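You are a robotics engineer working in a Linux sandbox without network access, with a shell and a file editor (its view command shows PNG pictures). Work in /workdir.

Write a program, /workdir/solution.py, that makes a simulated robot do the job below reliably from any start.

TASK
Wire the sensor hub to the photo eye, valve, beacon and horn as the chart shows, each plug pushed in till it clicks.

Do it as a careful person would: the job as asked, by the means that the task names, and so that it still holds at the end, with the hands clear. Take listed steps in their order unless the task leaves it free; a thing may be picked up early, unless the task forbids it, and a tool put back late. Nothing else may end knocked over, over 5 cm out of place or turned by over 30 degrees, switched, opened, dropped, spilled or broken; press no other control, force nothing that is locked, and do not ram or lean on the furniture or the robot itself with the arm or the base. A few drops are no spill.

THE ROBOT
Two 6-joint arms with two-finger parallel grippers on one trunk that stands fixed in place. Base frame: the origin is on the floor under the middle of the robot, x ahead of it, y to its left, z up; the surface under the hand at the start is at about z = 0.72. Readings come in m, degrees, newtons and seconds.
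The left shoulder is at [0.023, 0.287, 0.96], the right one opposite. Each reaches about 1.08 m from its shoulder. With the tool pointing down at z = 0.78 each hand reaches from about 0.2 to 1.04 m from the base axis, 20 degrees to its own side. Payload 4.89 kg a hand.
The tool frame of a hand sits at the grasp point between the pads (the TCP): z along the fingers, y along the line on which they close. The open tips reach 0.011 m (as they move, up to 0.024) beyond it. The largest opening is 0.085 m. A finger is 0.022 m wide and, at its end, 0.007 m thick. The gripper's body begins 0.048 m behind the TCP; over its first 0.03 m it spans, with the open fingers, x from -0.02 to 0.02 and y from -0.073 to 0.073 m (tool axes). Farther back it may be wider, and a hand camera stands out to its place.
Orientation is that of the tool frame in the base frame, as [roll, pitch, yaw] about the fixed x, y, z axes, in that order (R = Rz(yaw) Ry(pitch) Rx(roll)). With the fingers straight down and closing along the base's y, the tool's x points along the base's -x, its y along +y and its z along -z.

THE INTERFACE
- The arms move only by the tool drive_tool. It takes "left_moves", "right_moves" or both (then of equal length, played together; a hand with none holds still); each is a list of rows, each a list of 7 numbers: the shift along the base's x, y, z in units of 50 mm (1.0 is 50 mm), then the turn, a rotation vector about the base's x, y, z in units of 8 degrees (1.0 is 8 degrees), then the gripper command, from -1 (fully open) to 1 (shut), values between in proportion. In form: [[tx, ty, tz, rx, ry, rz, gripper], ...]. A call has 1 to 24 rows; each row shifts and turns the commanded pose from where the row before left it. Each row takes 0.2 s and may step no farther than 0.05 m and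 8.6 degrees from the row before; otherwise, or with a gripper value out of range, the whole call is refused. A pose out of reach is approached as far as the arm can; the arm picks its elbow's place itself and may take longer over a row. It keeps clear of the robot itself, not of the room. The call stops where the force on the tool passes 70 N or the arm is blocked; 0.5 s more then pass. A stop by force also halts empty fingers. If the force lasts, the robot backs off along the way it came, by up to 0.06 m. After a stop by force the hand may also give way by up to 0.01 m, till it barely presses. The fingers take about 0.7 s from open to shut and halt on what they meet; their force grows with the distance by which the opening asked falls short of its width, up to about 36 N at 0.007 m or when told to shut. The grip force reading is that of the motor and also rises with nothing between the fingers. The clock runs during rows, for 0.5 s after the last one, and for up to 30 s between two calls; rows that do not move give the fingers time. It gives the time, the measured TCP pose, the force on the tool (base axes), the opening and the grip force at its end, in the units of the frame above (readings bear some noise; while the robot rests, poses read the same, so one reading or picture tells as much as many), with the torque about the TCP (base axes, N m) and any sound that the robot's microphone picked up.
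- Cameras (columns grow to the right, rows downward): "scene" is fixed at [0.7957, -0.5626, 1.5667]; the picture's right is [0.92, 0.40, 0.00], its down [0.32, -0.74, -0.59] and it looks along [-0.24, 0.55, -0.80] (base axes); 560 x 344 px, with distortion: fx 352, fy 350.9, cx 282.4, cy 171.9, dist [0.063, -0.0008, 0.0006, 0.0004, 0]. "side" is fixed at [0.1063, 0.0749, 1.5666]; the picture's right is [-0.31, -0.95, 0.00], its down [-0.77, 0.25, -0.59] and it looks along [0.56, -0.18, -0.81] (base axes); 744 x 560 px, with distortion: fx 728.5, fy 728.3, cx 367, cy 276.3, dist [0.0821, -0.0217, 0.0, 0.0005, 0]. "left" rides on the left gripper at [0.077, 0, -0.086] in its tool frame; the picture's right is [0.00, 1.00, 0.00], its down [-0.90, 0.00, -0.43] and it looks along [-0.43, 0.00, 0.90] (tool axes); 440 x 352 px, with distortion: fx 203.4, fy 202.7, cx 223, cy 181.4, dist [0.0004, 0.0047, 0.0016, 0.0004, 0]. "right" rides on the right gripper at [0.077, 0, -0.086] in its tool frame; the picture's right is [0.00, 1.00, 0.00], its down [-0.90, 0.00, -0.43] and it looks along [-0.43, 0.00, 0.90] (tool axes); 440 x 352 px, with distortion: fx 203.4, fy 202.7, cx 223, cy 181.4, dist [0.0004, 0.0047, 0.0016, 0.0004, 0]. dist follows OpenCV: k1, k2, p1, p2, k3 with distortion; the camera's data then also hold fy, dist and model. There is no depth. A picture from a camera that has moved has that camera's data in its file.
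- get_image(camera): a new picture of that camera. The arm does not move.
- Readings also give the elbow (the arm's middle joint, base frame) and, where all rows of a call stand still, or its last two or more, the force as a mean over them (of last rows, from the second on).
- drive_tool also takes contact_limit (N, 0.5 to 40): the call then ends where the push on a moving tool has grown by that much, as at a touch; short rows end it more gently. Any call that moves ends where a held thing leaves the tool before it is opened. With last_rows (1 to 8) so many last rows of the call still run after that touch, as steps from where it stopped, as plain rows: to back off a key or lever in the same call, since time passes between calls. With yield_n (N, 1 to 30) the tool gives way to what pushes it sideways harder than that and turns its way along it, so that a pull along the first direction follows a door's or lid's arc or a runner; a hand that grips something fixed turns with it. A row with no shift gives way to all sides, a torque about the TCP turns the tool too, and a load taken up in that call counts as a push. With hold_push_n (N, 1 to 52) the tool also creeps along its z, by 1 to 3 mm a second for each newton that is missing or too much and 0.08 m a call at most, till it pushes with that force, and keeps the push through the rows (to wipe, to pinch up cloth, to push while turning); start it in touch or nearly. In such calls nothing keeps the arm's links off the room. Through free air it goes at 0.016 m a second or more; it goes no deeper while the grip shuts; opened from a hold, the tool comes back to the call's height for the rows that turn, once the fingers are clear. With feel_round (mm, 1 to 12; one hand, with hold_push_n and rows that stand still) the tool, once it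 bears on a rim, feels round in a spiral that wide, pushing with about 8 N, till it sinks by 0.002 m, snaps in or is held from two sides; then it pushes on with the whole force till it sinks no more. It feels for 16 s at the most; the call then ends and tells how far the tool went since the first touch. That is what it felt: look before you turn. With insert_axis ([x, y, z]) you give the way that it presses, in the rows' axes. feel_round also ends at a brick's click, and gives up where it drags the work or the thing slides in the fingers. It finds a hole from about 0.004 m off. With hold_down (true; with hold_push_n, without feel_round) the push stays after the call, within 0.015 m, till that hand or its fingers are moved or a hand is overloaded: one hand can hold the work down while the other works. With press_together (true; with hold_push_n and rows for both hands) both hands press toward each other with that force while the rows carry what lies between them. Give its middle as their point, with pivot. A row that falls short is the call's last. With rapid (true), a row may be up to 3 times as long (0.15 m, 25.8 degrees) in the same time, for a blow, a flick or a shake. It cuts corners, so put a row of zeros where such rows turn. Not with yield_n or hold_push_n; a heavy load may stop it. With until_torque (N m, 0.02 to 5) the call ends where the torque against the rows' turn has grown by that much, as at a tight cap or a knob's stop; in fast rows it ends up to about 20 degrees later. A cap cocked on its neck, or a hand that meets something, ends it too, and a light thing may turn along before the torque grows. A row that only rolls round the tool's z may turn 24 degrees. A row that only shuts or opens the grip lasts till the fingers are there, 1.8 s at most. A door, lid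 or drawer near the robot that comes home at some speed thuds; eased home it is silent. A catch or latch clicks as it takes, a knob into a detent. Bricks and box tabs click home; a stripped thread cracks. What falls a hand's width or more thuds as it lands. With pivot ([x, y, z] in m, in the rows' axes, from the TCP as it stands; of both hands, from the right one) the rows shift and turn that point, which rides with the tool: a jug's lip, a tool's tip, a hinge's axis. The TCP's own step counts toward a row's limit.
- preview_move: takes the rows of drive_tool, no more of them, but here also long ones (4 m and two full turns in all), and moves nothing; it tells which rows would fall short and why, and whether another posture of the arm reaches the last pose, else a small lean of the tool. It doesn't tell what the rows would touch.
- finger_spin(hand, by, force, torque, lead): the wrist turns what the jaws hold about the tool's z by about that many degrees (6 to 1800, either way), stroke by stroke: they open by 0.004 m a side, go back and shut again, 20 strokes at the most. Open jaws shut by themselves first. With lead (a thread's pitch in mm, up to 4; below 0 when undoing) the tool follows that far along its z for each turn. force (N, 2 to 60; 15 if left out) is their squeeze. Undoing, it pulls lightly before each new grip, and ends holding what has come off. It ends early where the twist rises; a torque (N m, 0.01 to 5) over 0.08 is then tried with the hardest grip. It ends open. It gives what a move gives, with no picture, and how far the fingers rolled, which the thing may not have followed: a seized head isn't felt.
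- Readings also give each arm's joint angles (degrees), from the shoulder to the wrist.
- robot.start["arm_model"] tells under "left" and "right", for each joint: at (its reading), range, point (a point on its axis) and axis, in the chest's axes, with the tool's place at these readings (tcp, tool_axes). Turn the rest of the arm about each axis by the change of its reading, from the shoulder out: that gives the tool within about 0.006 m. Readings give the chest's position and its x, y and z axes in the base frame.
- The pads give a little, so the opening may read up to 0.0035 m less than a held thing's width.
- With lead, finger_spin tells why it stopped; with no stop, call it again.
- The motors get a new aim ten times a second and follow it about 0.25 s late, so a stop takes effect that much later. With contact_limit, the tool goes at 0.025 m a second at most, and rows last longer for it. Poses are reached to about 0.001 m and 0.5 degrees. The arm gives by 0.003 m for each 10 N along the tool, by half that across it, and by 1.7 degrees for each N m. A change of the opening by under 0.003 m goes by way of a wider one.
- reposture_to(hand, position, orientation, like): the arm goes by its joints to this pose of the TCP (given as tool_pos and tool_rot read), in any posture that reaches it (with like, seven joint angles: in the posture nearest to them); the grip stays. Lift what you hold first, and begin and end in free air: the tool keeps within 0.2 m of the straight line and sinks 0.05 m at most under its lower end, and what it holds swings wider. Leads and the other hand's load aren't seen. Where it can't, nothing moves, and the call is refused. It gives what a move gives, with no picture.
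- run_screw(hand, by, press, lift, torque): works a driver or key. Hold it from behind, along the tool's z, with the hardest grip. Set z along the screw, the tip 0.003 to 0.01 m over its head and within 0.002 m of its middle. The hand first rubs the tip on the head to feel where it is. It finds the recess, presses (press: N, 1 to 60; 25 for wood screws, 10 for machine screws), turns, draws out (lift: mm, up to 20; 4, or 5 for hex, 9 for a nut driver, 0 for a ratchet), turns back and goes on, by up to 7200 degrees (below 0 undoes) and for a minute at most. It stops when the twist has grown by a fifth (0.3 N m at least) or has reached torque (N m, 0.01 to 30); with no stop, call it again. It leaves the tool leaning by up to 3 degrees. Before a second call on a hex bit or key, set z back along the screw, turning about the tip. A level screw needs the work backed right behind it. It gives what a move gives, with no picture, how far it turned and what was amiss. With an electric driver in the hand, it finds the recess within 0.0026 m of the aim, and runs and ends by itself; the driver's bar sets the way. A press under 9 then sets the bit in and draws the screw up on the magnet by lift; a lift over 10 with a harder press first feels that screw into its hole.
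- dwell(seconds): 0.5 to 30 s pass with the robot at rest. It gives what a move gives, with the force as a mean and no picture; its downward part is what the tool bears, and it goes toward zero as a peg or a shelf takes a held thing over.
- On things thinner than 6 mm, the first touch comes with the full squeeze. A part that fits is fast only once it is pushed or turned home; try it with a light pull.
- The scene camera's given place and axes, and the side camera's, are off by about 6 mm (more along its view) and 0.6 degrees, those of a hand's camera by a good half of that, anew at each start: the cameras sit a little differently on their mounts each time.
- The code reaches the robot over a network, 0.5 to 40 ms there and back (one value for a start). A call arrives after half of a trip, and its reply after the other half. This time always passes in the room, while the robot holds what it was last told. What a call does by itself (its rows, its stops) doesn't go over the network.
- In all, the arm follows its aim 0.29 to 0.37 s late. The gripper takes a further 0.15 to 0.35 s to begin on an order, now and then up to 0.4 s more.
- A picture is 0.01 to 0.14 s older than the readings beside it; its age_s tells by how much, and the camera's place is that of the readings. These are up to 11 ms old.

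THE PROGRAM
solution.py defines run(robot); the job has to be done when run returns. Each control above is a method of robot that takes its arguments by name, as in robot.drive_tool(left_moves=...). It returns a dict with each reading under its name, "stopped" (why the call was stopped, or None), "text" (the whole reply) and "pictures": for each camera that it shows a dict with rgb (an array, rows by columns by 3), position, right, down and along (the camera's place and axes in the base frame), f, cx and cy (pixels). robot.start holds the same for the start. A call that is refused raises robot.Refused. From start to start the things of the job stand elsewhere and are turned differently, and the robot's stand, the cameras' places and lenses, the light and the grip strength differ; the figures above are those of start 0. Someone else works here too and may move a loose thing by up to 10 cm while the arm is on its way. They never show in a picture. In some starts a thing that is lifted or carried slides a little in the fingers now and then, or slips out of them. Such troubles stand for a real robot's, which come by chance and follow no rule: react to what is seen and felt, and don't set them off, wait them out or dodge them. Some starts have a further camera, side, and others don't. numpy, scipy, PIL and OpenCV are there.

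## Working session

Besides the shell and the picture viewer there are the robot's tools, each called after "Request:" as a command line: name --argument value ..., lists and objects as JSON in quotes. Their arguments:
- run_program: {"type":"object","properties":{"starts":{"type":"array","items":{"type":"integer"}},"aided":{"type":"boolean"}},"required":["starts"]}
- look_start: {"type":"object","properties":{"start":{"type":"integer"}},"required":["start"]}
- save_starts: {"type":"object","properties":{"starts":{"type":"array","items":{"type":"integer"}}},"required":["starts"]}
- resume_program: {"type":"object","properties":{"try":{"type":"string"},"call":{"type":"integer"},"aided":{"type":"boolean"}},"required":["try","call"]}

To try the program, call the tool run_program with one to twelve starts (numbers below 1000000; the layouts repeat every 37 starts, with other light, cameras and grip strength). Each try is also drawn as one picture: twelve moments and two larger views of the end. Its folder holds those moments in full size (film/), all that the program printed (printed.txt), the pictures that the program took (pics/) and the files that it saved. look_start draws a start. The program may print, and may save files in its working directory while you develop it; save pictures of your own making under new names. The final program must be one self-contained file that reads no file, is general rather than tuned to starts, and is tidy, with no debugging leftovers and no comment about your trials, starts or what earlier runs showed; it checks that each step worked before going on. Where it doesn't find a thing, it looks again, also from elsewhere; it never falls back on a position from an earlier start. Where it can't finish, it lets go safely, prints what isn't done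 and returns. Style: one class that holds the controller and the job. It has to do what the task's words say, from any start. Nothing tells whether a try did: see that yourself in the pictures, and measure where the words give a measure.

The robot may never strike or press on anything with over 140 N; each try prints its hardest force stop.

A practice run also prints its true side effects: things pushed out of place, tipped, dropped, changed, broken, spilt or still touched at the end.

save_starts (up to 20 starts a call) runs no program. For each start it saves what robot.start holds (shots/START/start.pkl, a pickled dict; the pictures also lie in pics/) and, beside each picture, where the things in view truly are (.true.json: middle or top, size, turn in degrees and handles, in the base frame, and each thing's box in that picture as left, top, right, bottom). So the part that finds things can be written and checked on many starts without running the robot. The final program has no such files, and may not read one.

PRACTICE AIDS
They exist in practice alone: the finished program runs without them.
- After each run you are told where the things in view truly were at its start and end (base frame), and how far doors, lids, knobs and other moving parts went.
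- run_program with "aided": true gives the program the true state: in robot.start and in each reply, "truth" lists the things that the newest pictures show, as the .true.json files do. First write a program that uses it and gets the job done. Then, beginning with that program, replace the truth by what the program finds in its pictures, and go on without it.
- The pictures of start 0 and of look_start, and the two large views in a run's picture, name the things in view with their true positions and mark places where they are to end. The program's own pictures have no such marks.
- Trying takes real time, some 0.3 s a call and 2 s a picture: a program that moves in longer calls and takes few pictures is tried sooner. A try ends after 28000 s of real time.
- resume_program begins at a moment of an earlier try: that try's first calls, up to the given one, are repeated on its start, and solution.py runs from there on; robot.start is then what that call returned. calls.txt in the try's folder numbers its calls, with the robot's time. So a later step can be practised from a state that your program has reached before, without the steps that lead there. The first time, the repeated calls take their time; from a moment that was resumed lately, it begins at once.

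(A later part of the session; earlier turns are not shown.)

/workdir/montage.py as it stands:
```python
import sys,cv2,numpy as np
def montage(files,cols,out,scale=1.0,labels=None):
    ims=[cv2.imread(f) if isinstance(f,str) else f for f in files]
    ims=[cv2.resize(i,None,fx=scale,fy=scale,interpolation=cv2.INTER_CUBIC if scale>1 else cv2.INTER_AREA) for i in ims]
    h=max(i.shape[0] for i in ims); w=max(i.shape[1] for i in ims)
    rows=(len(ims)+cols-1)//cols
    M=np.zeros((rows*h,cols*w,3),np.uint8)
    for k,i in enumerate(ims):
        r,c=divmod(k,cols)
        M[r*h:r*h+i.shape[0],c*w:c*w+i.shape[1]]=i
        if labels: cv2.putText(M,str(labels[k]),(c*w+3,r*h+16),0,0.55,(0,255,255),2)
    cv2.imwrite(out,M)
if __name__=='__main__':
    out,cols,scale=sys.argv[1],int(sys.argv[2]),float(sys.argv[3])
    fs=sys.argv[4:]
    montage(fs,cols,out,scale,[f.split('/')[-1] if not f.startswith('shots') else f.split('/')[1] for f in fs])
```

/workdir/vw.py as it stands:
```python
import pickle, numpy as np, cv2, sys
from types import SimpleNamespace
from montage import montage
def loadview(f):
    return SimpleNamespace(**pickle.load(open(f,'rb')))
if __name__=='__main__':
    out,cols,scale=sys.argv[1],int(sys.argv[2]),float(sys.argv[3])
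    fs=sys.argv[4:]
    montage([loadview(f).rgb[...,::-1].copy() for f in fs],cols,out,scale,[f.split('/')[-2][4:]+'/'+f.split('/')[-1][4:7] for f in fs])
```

Request:
run_program --starts '[2024,2006,2021,2031,2003,1998,2007,2017,2023,2032,2061,2043]'

```text
start 2024: the program ran to its end; ended at 599 s after 295 calls; force stops 0; side effects: none; picture: runs/025_start2024/film.png
truly, at the start (base frame, m): lead with red plugs middle [0.719, 0.078, 0.724]; red plug middle [0.497, 0.115, 0.727], turned -107.0 degrees; red plug middle [0.94, 0.041, 0.727], turned -100.0 degrees; lead with green plugs middle [0.563, -0.038, 0.723]; green plug middle [0.787, -0.023, 0.727], turned -91.0 degrees; green plug middle [0.339, -0.038, 0.727], turned -100.0 degrees; lead with white plugs middle [0.649, 0.119, 0.723]; white plug middle [0.425, 0.102, 0.727], turned 90.0 degrees; white plug middle [0.873, 0.136, 0.727], turned -120.0 degrees; lead with blue plugs middle [0.631, -0.03, 0.725]; blue plug middle [0.851, -0.079, 0.727], turned 79.0 degrees; blue plug middle [0.411, 0.012, 0.727], turned 80.0 degrees; wiring chart middle [0.55, 0.368, 0.853], turned 7.0 degrees
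truly, at the end (base frame, m): lead with red plugs middle [0.697, 0.039, 0.733]; red plug middle [0.587, 0.148, 0.75], turned -177.0 degrees; red plug middle [0.81, 0.148, 0.75], turned -5.0 degrees; lead with green plugs middle [0.518, 0.04, 0.735]; green plug middle [0.629, 0.148, 0.75], turned 178.0 degrees; green plug middle [0.4, 0.148, 0.75], turned -156.0 degrees; lead with white plugs middle [0.781, 0.041, 0.736]; white plug middle [0.671, 0.148, 0.75], turned 0.0 degrees; white plug middle [0.899, 0.147, 0.75], turned 177.0 degrees; lead with blue plugs middle [0.604, 0.039, 0.739]; blue plug middle [0.713, 0.148, 0.75], turned -179.0 degrees; blue plug middle [0.49, 0.148, 0.75], turned -1.0 degrees; wiring chart middle [0.55, 0.368, 0.853], turned 7.0 degrees
All eight plugs clicked home.
setbacks {'port 1': 1.25, 'port 3': 0.25, 'horn': 0.25} clock 599.2 views 74

start 2006: the program ran to its end; ended at 558 s after 269 calls; force stops 0; side effects: none; picture: runs/025_start2006/film.png
truly, at the start (base frame, m): lead with red plugs middle [0.775, -0.118, 0.723]; red plug middle [0.576, -0.016, 0.727], turned -120.0 degrees; red plug middle [0.971, -0.225, 0.727], turned -120.0 degrees; lead with green plugs middle [0.783, -0.16, 0.725]; green plug middle [0.882, -0.362, 0.727], turned -156.0 degrees; green plug middle [0.675, 0.037, 0.727], turned -154.0 degrees; lead with white plugs middle [0.698, -0.012, 0.724]; white plug middle [0.523, 0.123, 0.727], turned 30.0 degrees; white plug middle [0.84, -0.177, 0.728], turned -32.0 degrees; lead with blue plugs middle [0.578, -0.057, 0.723]; blue plug middle [0.74, -0.213, 0.727], turned 47.0 degrees; blue plug middle [0.414, 0.098, 0.727], turned 46.0 degrees; wiring chart middle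 [0.912, 0.127, 0.853], turned -24.0 degrees; clamp plate middle [0.877, -0.452, 0.726], turned -45.0 degrees
truly, at the end (base frame, m): lead with red plugs middle [0.656, -0.067, 0.737]; red plug middle [0.661, 0.043, 0.75], turned -48.0 degrees; red plug middle [0.817, -0.114, 0.75], turned 158.0 degrees; lead with green plugs middle [0.562, 0.008, 0.74]; green plug middle [0.691, 0.012, 0.749], turned 158.0 degrees; green plug middle [0.529, 0.175, 0.75], turned -45.0 degrees; lead with white plugs middle [0.716, -0.139, 0.737]; white plug middle [0.72, -0.016, 0.75], turned 134.0 degrees; white plug middle [0.882, -0.178, 0.75], turned -45.0 degrees; lead with blue plugs middle [0.596, -0.045, 0.735]; blue plug middle [0.75, -0.046, 0.75], turned -45.0 degrees; blue plug middle [0.592, 0.112, 0.75], turned 137.0 degrees
All eight plugs clicked home.
setbacks {'eye': 0.25, 'beacon': 0.25} clock 557.9 views 71

start 2021: the program ran to its end; ended at 542 s after 260 calls; force stops 0; side effects: none; picture: runs/025_start2021/film.png
truly, at the start (base frame, m): lead with red plugs middle [0.627, 0.121, 0.723]; red plug middle [0.402, 0.113, 0.727], turned -76.0 degrees; red plug middle [0.851, 0.128, 0.727], turned -92.0 degrees; lead with green plugs middle [0.697, 0.035, 0.723]; green plug middle [0.918, 0.073, 0.727], turned 102.0 degrees; green plug middle [0.473, 0.027, 0.727], turned 83.0 degrees; lead with white plugs middle [0.572, 0.065, 0.723]; white plug middle [0.348, 0.053, 0.727], turned 87.0 degrees; white plug middle [0.797, 0.075, 0.727], turned -106.0 degrees; lead with blue plugs middle [0.575, -0.012, 0.723]; blue plug middle [0.799, 0.001, 0.727], turned 94.0 degrees; blue plug middle [0.351, -0.027, 0.727], turned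 94.0 degrees; wiring chart middle [0.636, 0.437, 0.853], turned -4.0 degrees
truly, at the end (base frame, m): lead with red plugs middle [0.693, 0.04, 0.734]; red plug middle [0.587, 0.148, 0.75], turned -172.0 degrees; red plug middle [0.81, 0.147, 0.75], turned 3.0 degrees; lead with green plugs middle [0.518, 0.04, 0.735]; green plug middle [0.629, 0.148, 0.75], turned 1.0 degrees; green plug middle [0.4, 0.148, 0.75], turned -175.0 degrees; lead with white plugs middle [0.778, 0.041, 0.734]; white plug middle [0.671, 0.148, 0.75], turned -6.0 degrees; white plug middle [0.9, 0.147, 0.749], turned -174.0 degrees; lead with blue plugs middle [0.603, 0.039, 0.738]; blue plug middle [0.713, 0.148, 0.75], turned 1.0 degrees; blue plug middle [0.49, 0.148, 0.75], turned -173.0 degrees
All eight plugs clicked home.
setbacks {'beacon': 0.5} clock 541.6 views 66

start 2031: the program ran to its end; ended at 476 s after 236 calls; force stops 0; side effects: none; picture: runs/025_start2031/film.png
truly, at the start (base frame, m): lead with red plugs middle [0.779, -0.027, 0.723]; red plug middle [0.624, 0.136, 0.727], turned -125.0 degrees; red plug middle [0.934, -0.19, 0.727], turned -140.0 degrees; lead with green plugs middle [0.819, 0.011, 0.725]; green plug middle [0.972, -0.154, 0.727], turned -138.0 degrees; green plug middle [0.664, 0.173, 0.727], turned -135.0 degrees; lead with white plugs middle [0.711, 0.116, 0.723]; white plug middle [0.545, 0.267, 0.727], turned 40.0 degrees; white plug middle [0.875, -0.038, 0.727], turned 60.0 degrees; lead with blue plugs middle [0.695, -0.04, 0.723]; blue plug middle [0.847, -0.205, 0.727], turned 43.0 degrees; blue plug middle [0.541, 0.124, 0.727], turned 42.0 degrees; clamp plate middle [0.983, -0.346, 0.726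], turned -45.0 degrees
truly, at the end (base frame, m): lead with red plugs middle [0.767, -0.004, 0.734]; red plug middle [0.767, 0.149, 0.75], turned 136.0 degrees; red plug middle [0.925, -0.009, 0.75], turned 137.0 degrees; lead with green plugs middle [0.649, 0.119, 0.734]; green plug middle [0.797, 0.119, 0.75], turned 137.0 degrees; green plug middle [0.635, 0.281, 0.75], turned -46.0 degrees; lead with white plugs middle [0.82, -0.02, 0.74]; white plug middle [0.826, 0.09, 0.75], turned 135.0 degrees; white plug middle [0.987, -0.071, 0.75], turned -105.0 degrees; lead with blue plugs middle [0.703, 0.06, 0.739]; blue plug middle [0.856, 0.06, 0.75], turned 138.0 degrees; blue plug middle [0.698, 0.218, 0.75], turned -47.0 degrees; wiring chart middle [1.018, 0.281, 0.853], turned -28.0 degrees
All eight plugs clicked home.
setbacks {'horn': 0.25} clock 476.4 views 62

start 2003: the program ran to its end; ended at 524 s after 260 calls; force stops 0; side effects: none; picture: runs/025_start2003/film.png
truly, at the start (base frame, m): lead with red plugs middle [0.718, 0.081, 0.723]; red plug middle [0.556, 0.236, 0.727], turned -123.0 degrees; red plug middle [0.881, -0.075, 0.727], turned -137.0 degrees; lead with green plugs middle [0.739, -0.081, 0.724]; green plug middle [0.917, -0.216, 0.727], turned 55.0 degrees; green plug middle [0.556, 0.048, 0.728], turned 71.0 degrees; lead with white plugs middle [0.774, -0.006, 0.723]; white plug middle [0.607, 0.144, 0.727], turned 43.0 degrees; white plug middle [0.94, -0.158, 0.727], turned -170.0 degrees; lead with blue plugs middle [0.645, -0.046, 0.723]; blue plug middle [0.775, -0.229, 0.727], turned 36.0 degrees; blue plug middle [0.515, 0.138, 0.727], turned 35.0 degrees; wiring chart middle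 [0.955, 0.181, 0.853], turned -47.0 degrees; clamp plate middle [0.948, -0.382, 0.726], turned -45.0 degrees
truly, at the end (base frame, m): lead with red plugs middle [0.731, -0.038, 0.733]; red plug middle [0.732, 0.114, 0.75], turned 139.0 degrees; red plug middle [0.889, -0.044, 0.75], turned 171.0 degrees; lead with green plugs middle [0.606, 0.087, 0.735]; green plug middle [0.761, 0.084, 0.751], turned -41.0 degrees; green plug middle [0.599, 0.246, 0.75], turned 140.0 degrees; lead with white plugs middle [0.794, -0.099, 0.735]; white plug middle [0.791, 0.054, 0.75], turned -48.0 degrees; white plug middle [0.953, -0.108, 0.75], turned 135.0 degrees; lead with blue plugs middle [0.666, 0.026, 0.737]; blue plug middle [0.821, 0.025, 0.75], turned -46.0 degrees; blue plug middle [0.663, 0.182, 0.75], turned 141.0 degrees; wiring chart middle [0.955, 0.181, 0.853], turned -47.0 degrees
All eight plugs clicked home.
setbacks {'beacon': 0.25, 'horn': 0.25} clock 523.5 views 66

start 1998: the program ran to its end; ended at 1407 s after 648 calls; force stops 0; side effects: none; picture: runs/025_start1998/film.png
truly, at the start (base frame, m): lead with red plugs middle [0.688, -0.087, 0.724]; red plug middle [0.503, 0.033, 0.727], turned -133.0 degrees; red plug middle [0.877, -0.202, 0.727], turned -130.0 degrees; lead with green plugs middle [0.662, -0.129, 0.725]; green plug middle [0.812, -0.263, 0.727], turned -149.0 degrees; green plug middle [0.49, -0.167, 0.727], turned -49.0 degrees; lead with white plugs middle [0.637, 0.034, 0.724]; white plug middle [0.483, 0.194, 0.727], turned 53.0 degrees; white plug middle [0.753, -0.157, 0.728], turned 13.0 degrees; lead with blue plugs middle [0.567, -0.125, 0.723]; blue plug middle [0.702, -0.304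, 0.727], turned 55.0 degrees; blue plug middle [0.429, 0.053, 0.727], turned 25.0 degrees; wiring chart middle [0.819, 0.184, 0.853], turned -44.0 degrees; clamp plate middle [0.877, -0.452, 0.726], turned -45.0 degrees
truly, at the end (base frame, m): lead with red plugs middle [0.66, -0.11, 0.733]; red plug middle [0.661, 0.043, 0.749], turned 146.0 degrees; red plug middle [0.819, -0.115, 0.75], turned -46.0 degrees; lead with green plugs middle [0.538, 0.013, 0.734]; green plug middle [0.691, 0.013, 0.75], turned -47.0 degrees; green plug middle [0.529, 0.174, 0.75], turned -40.0 degrees; lead with white plugs middle [0.734, -0.093, 0.748]; white plug middle [0.72, -0.016, 0.75], turned -47.0 degrees; white plug middle [0.728, -0.011, 0.765], turned -136.0 degrees; lead with blue plugs middle [0.595, -0.044, 0.737]; blue plug middle [0.75, -0.046, 0.75], turned -44.0 degrees; blue plug middle [0.592, 0.112, 0.75], turned -180.0 degrees
Not done: no plug in horn.
setbacks {'beacon': 1.25, 'horn': 18} clock 1406.7 views 214

start 2007: the program ran to its end; ended at 493 s after 260 calls; force stops 0; side effects: none; picture: runs/025_start2007/film.png
truly, at the start (base frame, m): lead with red plugs middle [0.698, 0.117, 0.723]; red plug middle [0.476, 0.147, 0.727], turned -81.0 degrees; red plug middle [0.921, 0.086, 0.727], turned -103.0 degrees; lead with green plugs middle [0.673, -0.056, 0.723]; green plug middle [0.898, -0.055, 0.727], turned 101.0 degrees; green plug middle [0.448, -0.058, 0.727], turned -78.0 degrees; lead with white plugs middle [0.601, 0.099, 0.723]; white plug middle [0.379, 0.121, 0.727], turned 91.0 degrees; white plug middle [0.821, 0.058, 0.727], turned -99.0 degrees; lead with blue plugs middle [0.566, 0.053,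 0.725]; blue plug middle [0.778, 0.124, 0.727], turned 112.0 degrees; blue plug middle [0.344, 0.029, 0.727], turned 88.0 degrees; wiring chart middle [0.559, 0.406, 0.853], turned -5.0 degrees
truly, at the end (base frame, m): lead with red plugs middle [0.7, 0.038, 0.741]; red plug middle [0.587, 0.148, 0.75], turned 180.0 degrees; red plug middle [0.81, 0.148, 0.75], turned 0.0 degrees; lead with green plugs middle [0.518, 0.04, 0.737]; green plug middle [0.629, 0.148, 0.75], turned 2.0 degrees; green plug middle [0.4, 0.148, 0.75], turned -167.0 degrees; lead with white plugs middle [0.782, 0.041, 0.734]; white plug middle [0.671, 0.148, 0.75], turned -1.0 degrees; white plug middle [0.9, 0.148, 0.75], turned -180.0 degrees; lead with blue plugs middle [0.605, 0.04, 0.735]; blue plug middle [0.713, 0.147, 0.75], turned 178.0 degrees; blue plug middle [0.49, 0.148, 0.75], turned -3.0 degrees; wiring chart middle [0.559, 0.406, 0.853], turned -5.0 degrees
All eight plugs clicked home.
setbacks {'eye': 1, 'port 1': 0.25} clock 493.4 views 68

start 2017: the program ran to its end; ended at 686 s after 328 calls; force stops 0; side effects: none; picture: runs/025_start2017/film.png
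truly, at the start (base frame, m): lead with red plugs middle [0.748, -0.056, 0.724]; red plug middle [0.639, 0.133, 0.727], turned 178.0 degrees; red plug middle [0.899, -0.22, 0.727], turned -140.0 degrees; lead with green plugs middle [0.649, -0.173, 0.724]; green plug middle [0.79, -0.348, 0.727], turned -141.0 degrees; green plug middle [0.503, -0.002, 0.728], turned -134.0 degrees; lead with white plugs middle [0.627, 0.028, 0.725]; white plug middle [0.557, 0.189, 0.727], turned -132.0 degrees; white plug middle [0.497, -0.039, 0.728], turned 89.0 degrees; lead with blue plugs middle [0.642, 0.011, 0.729]; blue plug middle [0.846, -0.07, 0.727], turned 75.0 degrees; blue plug middle [0.494, 0.166, 0.727], turned 27.0 degrees; clamp plate middle [0.912, -0.417, 0.726], turned -45.0 degrees; wiring chart middle [0.904, 0.248, 0.853], turned -40.0 degrees
truly, at the end (base frame, m): lead with red plugs middle [0.717, -0.039, 0.733]; red plug middle [0.696, 0.078, 0.75], turned 135.0 degrees; red plug middle [0.854, -0.079, 0.75], turned -49.0 degrees; lead with green plugs middle [0.571, 0.051, 0.737]; green plug middle [0.726, 0.049, 0.75], turned -43.0 degrees; green plug middle [0.564, 0.211, 0.75], turned 141.0 degrees; lead with white plugs middle [0.774, -0.104, 0.738]; white plug middle [0.918, -0.143, 0.75], turned -46.0 degrees; white plug middle [0.756, 0.018, 0.75], turned -37.0 degrees; lead with blue plugs middle [0.658, -0.019, 0.736]; blue plug middle [0.786, -0.011, 0.75], turned -44.0 degrees; blue plug middle [0.628, 0.145, 0.75], turned 134.0 degrees
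All eight plugs clicked home.
setbacks {'port 1': 0.5, 'port 4': 0.25, 'horn': 1.25} clock 685.5 views 78

start 2023: the program ran to its end; ended at 524 s after 259 calls; force stops 0; side effects: none; picture: runs/025_start2023/film.png
truly, at the start (base frame, m): lead with red plugs middle [0.733, -0.07, 0.728]; red plug middle [0.522, 0.009, 0.727], turned 72.0 degrees; red plug middle [0.937, -0.164, 0.727], turned 60.0 degrees; lead with green plugs middle [0.556, -0.059, 0.723]; green plug middle [0.706, -0.226, 0.727], turned 46.0 degrees; green plug middle [0.409, 0.112, 0.727], turned -123.0 degrees; lead with white plugs middle [0.659, 0.027, 0.723]; white plug middle [0.515, 0.199, 0.727], turned 33.0 degrees; white plug middle [0.8, -0.148, 0.727], turned -142.0 degrees; lead with blue plugs middle [0.609, 0.002, 0.723]; blue plug middle [0.745, -0.176, 0.727], turned 38.0 degrees; blue plug middle [0.47, 0.18, 0.727], turned 37.0 degrees; wiring chart middle [0.957, 0.147, 0.853], turned -43.0 degrees
truly, at the end (base frame, m): lead with red plugs middle [0.698, -0.075, 0.736]; red plug middle [0.696, 0.078, 0.75], turned -45.0 degrees; red plug middle [0.854, -0.079, 0.75], turned 135.0 degrees; lead with green plugs middle [0.571, 0.051, 0.736]; green plug middle [0.726, 0.049, 0.75], turned -47.0 degrees; green plug middle [0.564, 0.211, 0.75], turned 145.0 degrees; lead with white plugs middle [0.752, -0.123, 0.74]; white plug middle [0.756, 0.019, 0.75], turned 136.0 degrees; white plug middle [0.917, -0.143, 0.75], turned -46.0 degrees; lead with blue plugs middle [0.632, -0.01, 0.736]; blue plug middle [0.785, -0.011, 0.75], turned -46.0 degrees; blue plug middle [0.628, 0.147, 0.75], turned 140.0 degrees
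All eight plugs clicked home.
setbacks {'beacon': 0.25, 'horn': 0.25} clock 523.8 views 67

start 2032: the program ran to its end; ended at 428 s after 221 calls; force stops 0; side effects: none; picture: runs/025_start2032/film.png
truly, at the start (base frame, m): lead with red plugs middle [0.676, -0.139, 0.724]; red plug middle [0.524, 0.023, 0.727], turned -135.0 degrees; red plug middle [0.858, -0.266, 0.727], turned -117.0 degrees; lead with green plugs middle [0.632, -0.151, 0.723]; green plug middle [0.8, -0.3, 0.727], turned 58.0 degrees; green plug middle [0.462, -0.003, 0.727], turned -119.0 degrees; lead with white plugs middle [0.665, 0.02, 0.723]; white plug middle [0.521, 0.191, 0.727], turned 34.0 degrees; white plug middle [0.809, -0.153, 0.727], turned -158.0 degrees; lead with blue plugs middle [0.574, -0.03, 0.726]; blue plug middle [0.684, -0.225, 0.728], turned 16.0 degrees; blue plug middle [0.45, 0.158, 0.727], turned 36.0 degrees; wiring chart middle [0.938, 0.115, 0.853], turned -47.0 degrees
truly, at the end (base frame, m): lead with red plugs middle [0.712, -0.084, 0.738]; red plug middle [0.696, 0.078, 0.749], turned -45.0 degrees; red plug middle [0.854, -0.079, 0.75], turned 135.0 degrees; lead with green plugs middle [0.572, 0.05, 0.737]; green plug middle [0.726, 0.049, 0.75], turned -43.0 degrees; green plug middle [0.564, 0.21, 0.75], turned 147.0 degrees; lead with white plugs middle [0.76, -0.136, 0.734]; white plug middle [0.756, 0.019, 0.749], turned 150.0 degrees; white plug middle [0.918, -0.143, 0.75], turned 140.0 degrees; lead with blue plugs middle [0.643, 0.007, 0.738]; blue plug middle [0.785, -0.011, 0.75], turned 135.0 degrees; blue plug middle [0.628, 0.147, 0.75], turned -46.0 degrees
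All eight plugs clicked home.
setbacks {} clock 428.1 views 58

start 2061: the program ran to its end; ended at 475 s after 236 calls; force stops 0; side effects: none; picture: runs/025_start2061/film.png
truly, at the start (base frame, m): lead with red plugs middle [0.719, 0.078, 0.724]; red plug middle [0.497, 0.115, 0.727], turned -107.0 degrees; red plug middle [0.94, 0.041, 0.727], turned -100.0 degrees; lead with green plugs middle [0.563, -0.038, 0.723]; green plug middle [0.787, -0.023, 0.727], turned -91.0 degrees; green plug middle [0.339, -0.038, 0.727], turned -100.0 degrees; lead with white plugs middle [0.649, 0.119, 0.723]; white plug middle [0.425, 0.102, 0.727], turned 90.0 degrees; white plug middle [0.873, 0.136, 0.727], turned -120.0 degrees; lead with blue plugs middle [0.631, -0.03, 0.725]; blue plug middle [0.851, -0.079, 0.727], turned 79.0 degrees; blue plug middle [0.411, 0.012, 0.727], turned 80.0 degrees; wiring chart middle [0.55, 0.368, 0.853], turned 7.0 degrees
truly, at the end (base frame, m): lead with red plugs middle [0.694, 0.039, 0.733]; red plug middle [0.587, 0.148, 0.75], turned -174.0 degrees; red plug middle [0.81, 0.147, 0.75], turned -1.0 degrees; lead with green plugs middle [0.524, 0.042, 0.735]; green plug middle [0.629, 0.148, 0.75], turned -4.0 degrees; green plug middle [0.4, 0.148, 0.75], turned -2.0 degrees; lead with white plugs middle [0.784, 0.041, 0.736]; white plug middle [0.671, 0.148, 0.75], turned 0.0 degrees; white plug middle [0.9, 0.148, 0.75], turned -179.0 degrees; lead with blue plugs middle [0.585, 0.044, 0.741]; blue plug middle [0.713, 0.148, 0.75], turned 176.0 degrees; blue plug middle [0.49, 0.148, 0.75], turned -2.0 degrees; wiring chart middle [0.55, 0.368, 0.853], turned 7.0 degrees
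All eight plugs clicked home.
setbacks {'horn': 0.25} clock 474.7 views 62

start 2043: the program ran to its end; ended at 869 s after 433 calls; force stops 0; side effects: none; picture: runs/025_start2043/film.png
truly, at the start (base frame, m): lead with red plugs middle [0.775, -0.118, 0.723]; red plug middle [0.576, -0.016, 0.727], turned -120.0 degrees; red plug middle [0.971, -0.225, 0.727], turned -120.0 degrees; lead with green plugs middle [0.783, -0.16, 0.725]; green plug middle [0.882, -0.362, 0.727], turned -156.0 degrees; green plug middle [0.675, 0.037, 0.727], turned -154.0 degrees; lead with white plugs middle [0.698, -0.012, 0.724]; white plug middle [0.523, 0.123, 0.727], turned 30.0 degrees; white plug middle [0.84, -0.177, 0.728], turned -32.0 degrees; lead with blue plugs middle [0.578, -0.057, 0.723]; blue plug middle [0.74, -0.213, 0.727], turned 47.0 degrees; blue plug middle [0.414, 0.098, 0.727], turned 46.0 degrees; wiring chart middle [0.912, 0.127, 0.853], turned -24.0 degrees
truly, at the end (base frame, m): lead with red plugs middle [0.667, -0.097, 0.741]; red plug middle [0.661, 0.043, 0.749], turned 162.0 degrees; red plug middle [0.819, -0.115, 0.75], turned -46.0 degrees; lead with green plugs middle [0.589, 0.012, 0.749]; green plug middle [0.689, 0.014, 0.75], turned -49.0 degrees; green plug middle [0.53, 0.173, 0.75], turned 142.0 degrees; lead with white plugs middle [0.711, -0.127, 0.745]; white plug middle [0.719, -0.016, 0.75], turned 132.0 degrees; white plug middle [0.879, -0.178, 0.75], turned -47.0 degrees; lead with blue plugs middle [0.597, -0.046, 0.742]; blue plug middle [0.75, -0.046, 0.751], turned -33.0 degrees; blue plug middle [0.592, 0.112, 0.75], turned 149.0 degrees
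All eight plugs clicked home.
setbacks {'eye': 5.25, 'port 2': 0.25, 'beacon': 3} clock 869.2 views 103
```

```bash
cd /workdir; diff -r src_024 src | grep -c '^[<>]'; grep -n "setbacks" src/00_head.py; python an.py 025 2>&1 | cut -c1-260
```

```text
12
== 025_start1998 27 tasks
 v15 red port 1 (-162, -136): h182; ok; lost; lost
 v26 red beacon (279, -23): h14; draw lever-24->(260,-150,h-21); hold width 0.0197 [303.2 -15.6 33.6]; SETBACK; lost; haul_in [-102.9 -426.4 0. ] 250 eye; draw lever158->(-200,-230,h201)
 v33 red beacon aside (288, -36): h20; draw lever39->(260,-140,h-15)
 v43 green port 2 (137, -124): h3; SLID[-8.5, 1.0, 0.014][-21.0, 1.0, 0.014]; ok
 v49 white horn (-66, -60): h215; loops -145; draw lever-34->(180,-130,h-65); hold width 0.0002 [-89. -84.3 30.3]; SETBACK
 v53 white horn (-66, -60): h228; loops -132; draw lever-24->(150,-100,h-66); hold width 0.0201 [-72.1 -77.1 34.8]; SETBACK
 v57 white horn (-66, -53): h222; draw lever-24->(180,-130,h-66); hold width 0.0201 [-73.6 -68.8 35.8]; SETBACK
 v61 white horn (-68, -43): h214; draw lever-24->(190,-130,h-64); hold width 0.0205 [-78. -62. 41.5]; SETBACK
 v65 white horn (-68, -42): h212; draw lever-24->(190,-130,h-65); hold width 0.0206 [-78.6 -58.3 43.7]; SETBACK
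 v75 white horn (-65, -42): h213; no hold; SETBACK
 v85 blue port 4 (183, -226): h351; ok; lost; lost; seated port 1 [ 0.8 -3.6 -0.1] 93 0.88; pressed port 1 [-0.2 -2.9 0.4] 0.0145; lost; lost; seated port 1 [ 0.8 -3.2 -0.1] 93 0.87
 v111 white horn (285, -73): unsure [285.1 -73. 7. ] 305 0.5; draw lever27->(260,-130,h-68); hold width 0.0 [269.7 -51.3 24.9]; SETBACK
 v116 white horn (305, -84): unsure [304.8 -83.8 7. ] 299 0.47; draw lever27->(260,-160,h-84); hold width 0.0002 [290.5 -57.7 26.5]; SETBACK
 v121 white horn (303, -83): unsure [303.2 -82.6 7. ] 290 0.35; no hold; SETBACK
 v126 white horn (304, -83): unsure [304. -83. 7.] 291 0.27; no hold; SETBACK
 v131 white horn (284, -73): unsure [284.1 -72.6 7. ] 307 0.35; draw lever0->(250,-120,h-68); hold width 0.0 [282.2 -70.8 25.7]; SETBACK
 v136 white horn (304, -84): unsure [304.3 -83.6 7. ] 289 0.2; no hold; SETBACK; lost
 v146 white horn (467, -178): unsure [ 466.6 -178.5 7. ] 356 0.61; no hold; SETBACK
 v151 white horn (288, -78): unsure [287.8 -77.9 7. ] 309 0.31; draw lever27->(260,-120,h-64); hold width 0.0 [270.8 -57.5 26.7]; SETBACK; lost
 v161 white horn (468, -179): unsure [ 468.4 -178.6 7. ] 355 0.4; no hold; SETBACK; lost
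 v171 white horn (270, -68): unsure [269.6 -68.4 7. ] 65 0.46; draw lever27->(250,-100,h67); hold width 0.0002 [258.4 -92.4 25.7]; SETBACK; lost
 v181 white horn (464, -178): unsure [ 464. -178.4 7. ] 353 0.23; no hold; SETBACK; lost
 v191 white horn (466, -178): unsure [ 466.3 -178.3 7. ] 355 0.25; no hold; SETBACK; lost; lost; lost; lost
== 025_start2003 10 tasks
 v15 red beacon (254, -20): h39; draw lever40->(220,-100,h13)
 v31 white horn (316, -54): h45; draw lever38->(260,-100,h30)
 v47 green port 2 (121, -185): h357; depth2.4; pushed [ 0.1 4.8 -0.5]; felt [-1.2 11.3 0.5] heard: snap; HOOKED [-22.6 -9.8 66.3] [-0.2 -2.9 1.3]
== 025_start2006 10 tasks
 v9 green eye aside (-44, -12): h163; draw lever133->(10,-120,h203)
 v19 red beacon (305, -1): h24; draw lever107->(240,-130,h-29)
 v41 blue valve (-272, -135): h174; ok; lost
 v58 green port 2 (146, -96): h0; z12.5 p-17; pushed [ 0.6 -5.8 -2.2]; felt [1.5 0.6 2.4] heard: snap
== 025_start2007 10 tasks
 v9 red port 1 aside (-169, -17): h173; draw lever49->(-260,-100,h191)
 v49 green eye (-198, -223): h180; SETBACK
== 025_start2017 13 tasks
 v9 red port 1 aside (-137, -21): h152; draw lever27->(-130,-100,h184)
 v25 blue port 4 (188, -12): h26; draw lever59->(170,-120,h-8)
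 v29 white horn (-240, -21): h184; loops -178; slide_out [-94.2 -24.6 0. ] 148 160 160 -60; HOOKED [ -53.3 -163.1 107.5] [-1.4 2.3 -1.7]; SETBACK
 v45 white horn (-226, -104): h200; loops -162; draw lever0->(80,-170,h-41)
 v55 red port 1 (-148, -184): h213; draw lever27->(-180,-160,h206)
== 025_start2021 10 tasks
 v15 red beacon (280, -26): h30; draw lever59->(250,-140,h-12)
 v25 white horn (270, -72): h26; z9.3 p9; pushed [ 0.9 -8. -0.3]; felt [-3.1 1.4 9.6]; levelled 14.3 [ 0.7 -0.3 0.3] heard: snap
 v31 red beacon (282, -101): h29; draw lever68->(250,-170,h-6)
== 025_start2023 10 tasks
 v15 red beacon (277, -9): h34; draw lever40->(260,-100,h2)
 v25 white horn (163, -143): unsure [ 159.2 -143.1 6.8] 341 0.67; draw lever48->(130,-100,h-8)
== 025_start2024 12 tasks
 v9 white horn (221, -29): h4; draw lever109->(180,-150,h-37)
 v13 red port 1 (-140, -44): h162; depth-1.8; nudge [ -4.4 -13.3 0. ]; SETBACK
 v17 red beacon (290, -130): h3; SLID[-18.5, 1.0, 0.014][-22.5, 1.0, 0.014]; ok
 v23 red port 1 (-179, -37): h153; draw lever68->(-140,-100,h168)
 v33 white port 3 (-109, -95): h160; draw lever27->(-70,-100,h161)
== 025_start2031 9 tasks
 v15 white horn (273, -8): h8; draw lever115->(260,-180,h-30)
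== 025_start2032 8 tasks
 v33 red port 1 (-137, -160): h182; depth2.3; pushed [ -0.1 -10. 0. ]; felt [-0.5 1.4 -2.4] heard: snap
== 025_start2043 18 tasks
 v9 green eye aside (-45, -12): h164; draw lever133->(10,-120,h203)
 v19 red beacon (305, -8): h27; draw lever98->(240,-120,h-21); hold width 0.0001 [211.1 -46.6 29.3]; SETBACK
 v23 red beacon (309, -8): h30; draw lever62->(260,-130,h-23); hold width 0.0 [248. -37.7 29.2]; SETBACK
 v39 red beacon (302, -18): h23; slide_out [203.2 -50.5 0. ] 106 135 135 40; HOOKED [ 164.1 -157.1 97.5] [ 0.8 2.6 -1.4]; SETBACK
 v43 green eye (-15, -93): h160; draw lever0->(-30,-130,h169); shift stopped [ -6.1 -100.3 30.4] stopped in row 3 (right ha; SETBACK
 v47 green eye (-7, -102): h168; SETBACK
 v59 green eye (1, -102): h167; draw lever-24->(0,-140,h172); hold width 0.02 [-23.2 -99.6 32.6]; SETBACK
 v63 green eye (-2, -106): h173; draw lever108->(-10,-140,h172); shift stopped [ 111.3 -152.3 29.8] stopped in row 3 (right h; SETBACK
 v67 green port 2 (433, -167): h2; draw lever73->(260,-240,h-79)
 v71 green port 2 (251, -240): h276; SLID[-21.0, 1.0, 0.014][-23.5, 1.0, 0.014]; ok
 v77 green eye (-57, -72): h192; slide_out [ 68.4 -62.2 0. ] 128 160 160 -10; STOP<1 (right hand): the held thing left the tool; the comma>; HOOKED [ 210.2 -111.6 85.9] [-2.3 1.6 -1.6]; HOOKED [ 203.8 -107.6 93.5] [-1.2 1.8 -1.3]; SETBACK
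 v93 red beacon (228, -196): h12; ok; seated port 1 [-0.7 -4.5 -0.1] 89 0.86; pressed port 1 [ 0.1 -2.7 -0.2] 0.0146
== 025_start2061 9 tasks
 v9 white horn (220, -28): h4; draw lever109->(180,-150,h-37)
```

View /workdir/runs/025_start1998/film.png

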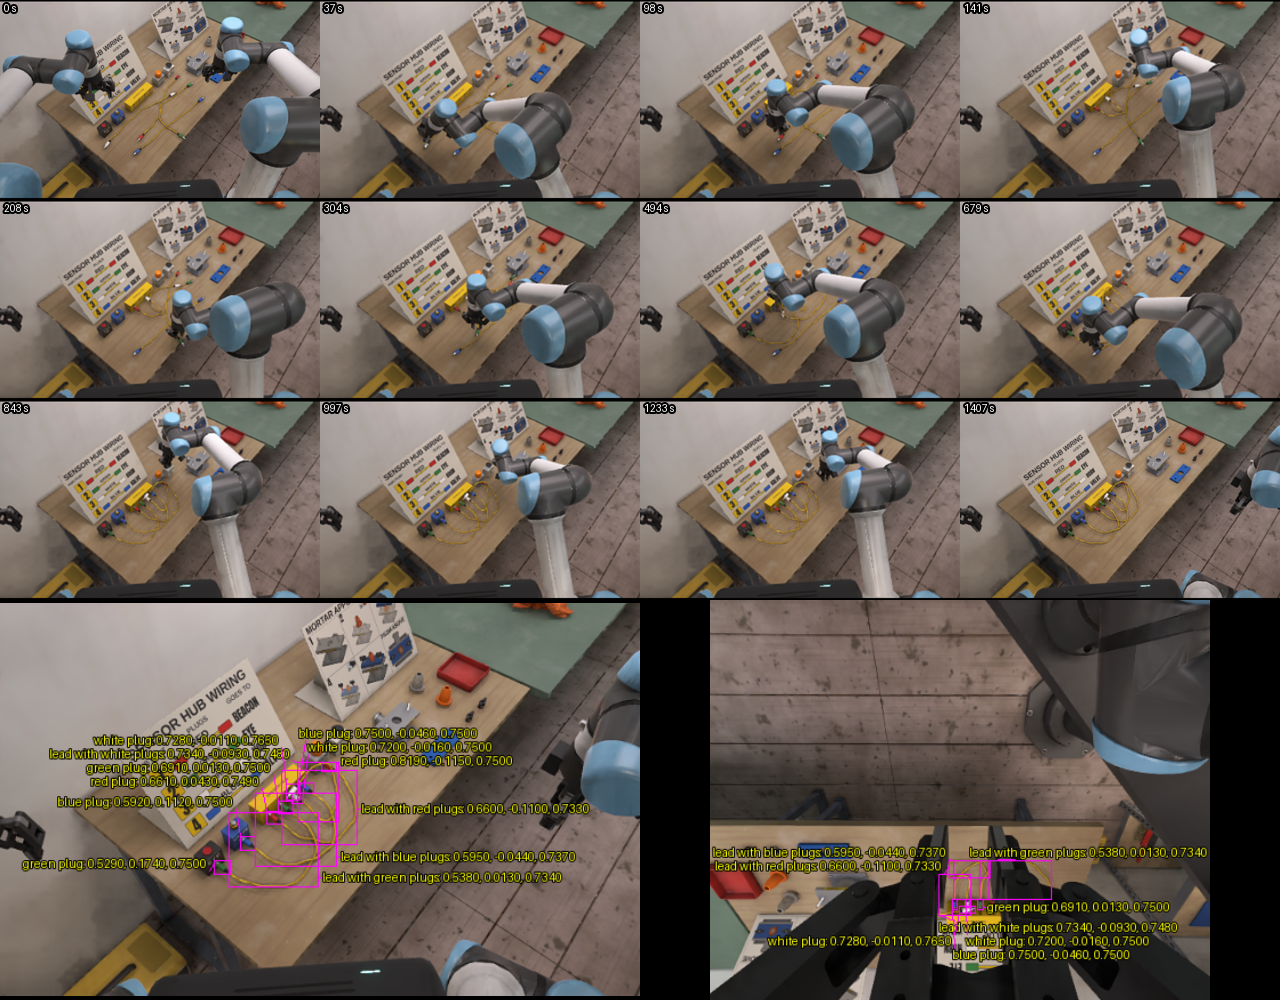

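```bash
cd /workdir && grep -E "^(survey|TASK|VIEW|SETBACK|haul|inspect)" runs/025_start1998/log.txt | sed 's/np.float64//g' | awk '/^VIEW/{v=$2;next}{print "v"v, $0}' | cut -c1-280 | sed -n 1,62p | grep -v "^v[0-9]* inspect"; python vw.py /tmp/m.png 4 1.0 runs/025_start1998/view{008,009,014,015,032,033,042,043,048,049,051,063}.pkl
```

```text
v9 survey [('red', [-163.0, -136.0], 183, 0.88), ('red', [259.0, -38.0], 8, 0.83), ('green', [257.0, -126.0], 348, 0.9), ('green', [-36.0, -283.0], 270, 0.87), ('white', [141.0, -92.0], 343, 0.87), ('white', [-293.0, -35.0], 186, 0.85), ('blue', [-230.0, -174.0], 173, 0.88), ('bl
v9 TASK white port 3  [-292.8  -35.3    7. ]
v11 survey [('white', [-293.0, -36.0], 190, 0.91), ('blue', [-230.0, -175.0], 173, 0.85)]
v15 survey [('red', [-163.0, -136.0], 183, 0.87), ('red', [261.0, -35.0], 12, 0.86), ('green', [257.0, -126.0], 348, 0.88), ('green', [-37.0, -282.0], 271, 0.87), ('white', [180.0, -89.0], 310, 0.82), ('blue', [-230.0, -174.0], 173, 0.89), ('blue', [208.0, -233.0], 351, 0.88)]
v15 TASK red port 1  [-162.5 -136.2    7. ]
v17 survey [('red', [-163.0, -136.0], 183, 0.91), ('blue', [-230.0, -174.0], 172, 0.83)]
v21 survey [('red', [279.0, -24.0], 16, 0.83), ('green', [270.0, -115.0], 340, 0.88), ('white', [206.0, -76.0], 320, 0.85), ('blue', [208.0, -233.0], 351, 0.89), ('blue', [-230.0, -174.0], 173, 0.88)]
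v26 survey [('red', [279.0, -23.0], 15, 0.86), ('green', [270.0, -114.0], 339, 0.92), ('white', [206.0, -76.0], 319, 0.88), ('blue', [208.0, -233.0], 351, 0.91), ('blue', [-230.0, -174.0], 173, 0.89)]
v26 TASK red beacon  [279.  -23.3   6.9]
v28 survey [('red', [280.0, -23.0], 14, 0.93), ('green', [270.0, -114.0], 338, 0.95), ('white', [205.0, -76.0], 318, 0.92)]
v28 SETBACK
v30 survey [('red', [279.0, -24.0], 16, 0.81), ('green', [270.0, -115.0], 340, 0.89), ('white', [207.0, -76.0], 320, 0.84), ('blue', [208.0, -233.0], 351, 0.87), ('blue', [-230.0, -174.0], 173, 0.87)]
v31 haul_in [-102.9 -426.4    0. ] 250 eye
v33 survey [('red', [288.0, -36.0], 21, 0.81), ('green', [-93.0, -181.0], 212, 0.9), ('green', [310.0, -105.0], -1, 0.87), ('white', [222.0, -78.0], 317, 0.81), ('blue', [-231.0, -175.0], 168, 0.88), ('blue', [207.0, -233.0], 350, 0.87)]
v33 TASK red beacon aside [288.1 -36.1   7. ]
v35 survey [('red', [289.0, -35.0], 20, 0.94), ('green', [311.0, -105.0], -2, 0.9), ('white', [221.0, -78.0], 316, 0.95)]
v37 survey [('red', [265.0, -127.0], 1, 0.85), ('green', [-93.0, -181.0], 212, 0.89), ('green', [310.0, -106.0], -3, 0.86), ('white', [199.0, -150.0], 292, 0.86), ('blue', [-231.0, -175.0], 168, 0.89), ('blue', [207.0, -233.0], 350, 0.88)]
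v37 TASK green eye  [ -92.9 -180.6    7. ]
v39 survey [('green', [-94.0, -181.0], 211, 0.92), ('blue', [-229.0, -175.0], 170, 0.86)]
v43 survey [('red', [269.0, -129.0], 17, 0.84), ('green', [137.0, -124.0], 3, 0.9), ('white', [107.0, -177.0], 267, 0.87), ('blue', [206.0, -232.0], 351, 0.88), ('blue', [-233.0, -175.0], 167, 0.88)]
v43 TASK green port 2  [ 137.  -124.3    7. ]
v45 survey [('red', [269.0, -130.0], 18, 0.89), ('green', [137.0, -125.0], 3, 0.87), ('white', [108.0, -179.0], 267, 0.8), ('blue', [206.0, -232.0], 352, 0.92)]
v49 survey [('red', [270.0, -133.0], 20, 0.83), ('white', [-66.0, -60.0], 254, 0.71), ('blue', [-232.0, -175.0], 167, 0.89), ('blue', [206.0, -232.0], 351, 0.88)]
v49 TASK white horn  [-66.1 -59.5   7. ]
v51 survey [('white', [-69.0, -69.0], 250, 0.58), ('blue', [-232.0, -174.0], 168, 0.78), ('blue', [206.0, -233.0], 351, 0.71)]
v51 SETBACK
v53 survey [('red', [270.0, -133.0], 21, 0.84), ('white', [-66.0, -60.0], 257, 0.7), ('blue', [205.0, -232.0], 351, 0.88), ('blue', [-232.0, -175.0], 167, 0.88)]
v53 TASK white horn  [-65.7 -59.6   7. ]
v55 survey [('white', [-70.0, -70.0], 250, 0.57), ('blue', [206.0, -234.0], 354, 0.81), ('blue', [-232.0, -175.0], 168, 0.79)]
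v55 SETBACK
v57 survey [('red', [271.0, -132.0], 20, 0.85), ('white', [-66.0, -53.0], 253, 0.68), ('blue', [-233.0, -175.0], 167, 0.89), ('blue', [206.0, -233.0], 351, 0.88)]
v57 TASK white horn  [-65.8 -53.2   7. ]
v59 survey [('white', [-59.0, -62.0], 212, 0.62), ('blue', [-232.0, -174.0], 169, 0.82), ('blue', [206.0, -233.0], 350, 0.75)]
v59 SETBACK
v61 survey [('red', [272.0, -132.0], 20, 0.84), ('white', [-68.0, -43.0], 245, 0.62), ('blue', [-232.0, -175.0], 166, 0.88), ('blue', [206.0, -232.0], 351, 0.88)]
v61 TASK white horn  [-67.6 -42.7   7. ]
v63 survey [('white', [-72.0, -51.0], 236, 0.55), ('blue', [-231.0, -175.0], 168, 0.74)]
v63 SETBACK
v65 survey [('red', [271.0, -132.0], 21, 0.84), ('white', [-68.0, -42.0], 242, 0.59), ('blue', [206.0, -232.0], 351, 0.89), ('blue', [-232.0, -175.0], 166, 0.88)]
v65 TASK white horn  [-67.6 -42.3   7. ]
v67 survey [('white', [-63.0, -51.0], 207, 0.62), ('blue', [-232.0, -175.0], 169, 0.81)]
v67 SETBACK
v69 survey [('red', [271.0, -132.0], 21, 0.84), ('white', [-64.0, -42.0], 247, 0.65), ('blue', [-232.0, -175.0], 167, 0.89), ('blue', [205.0, -232.0], 351, 0.87)]
v69 TASK red beacon  [ 271.4 -132.     7. ]
v71 survey [('red', [272.0, -132.0], 20, 0.94), ('blue', [206.0, -232.0], 354, 0.95)]
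v75 survey [('white', [-65.0, -42.0], 244, 0.63), ('blue', [205.0, -233.0], 351, 0.89), ('blue', [-232.0, -175.0], 167, 0.88)]
v75 TASK white horn  [-65.4 -41.8   7. ]
v77 survey [('white', [-61.0, -50.0], 208, 0.74), ('blue', [-231.0, -175.0], 169, 0.76)]
v77 SETBACK
```

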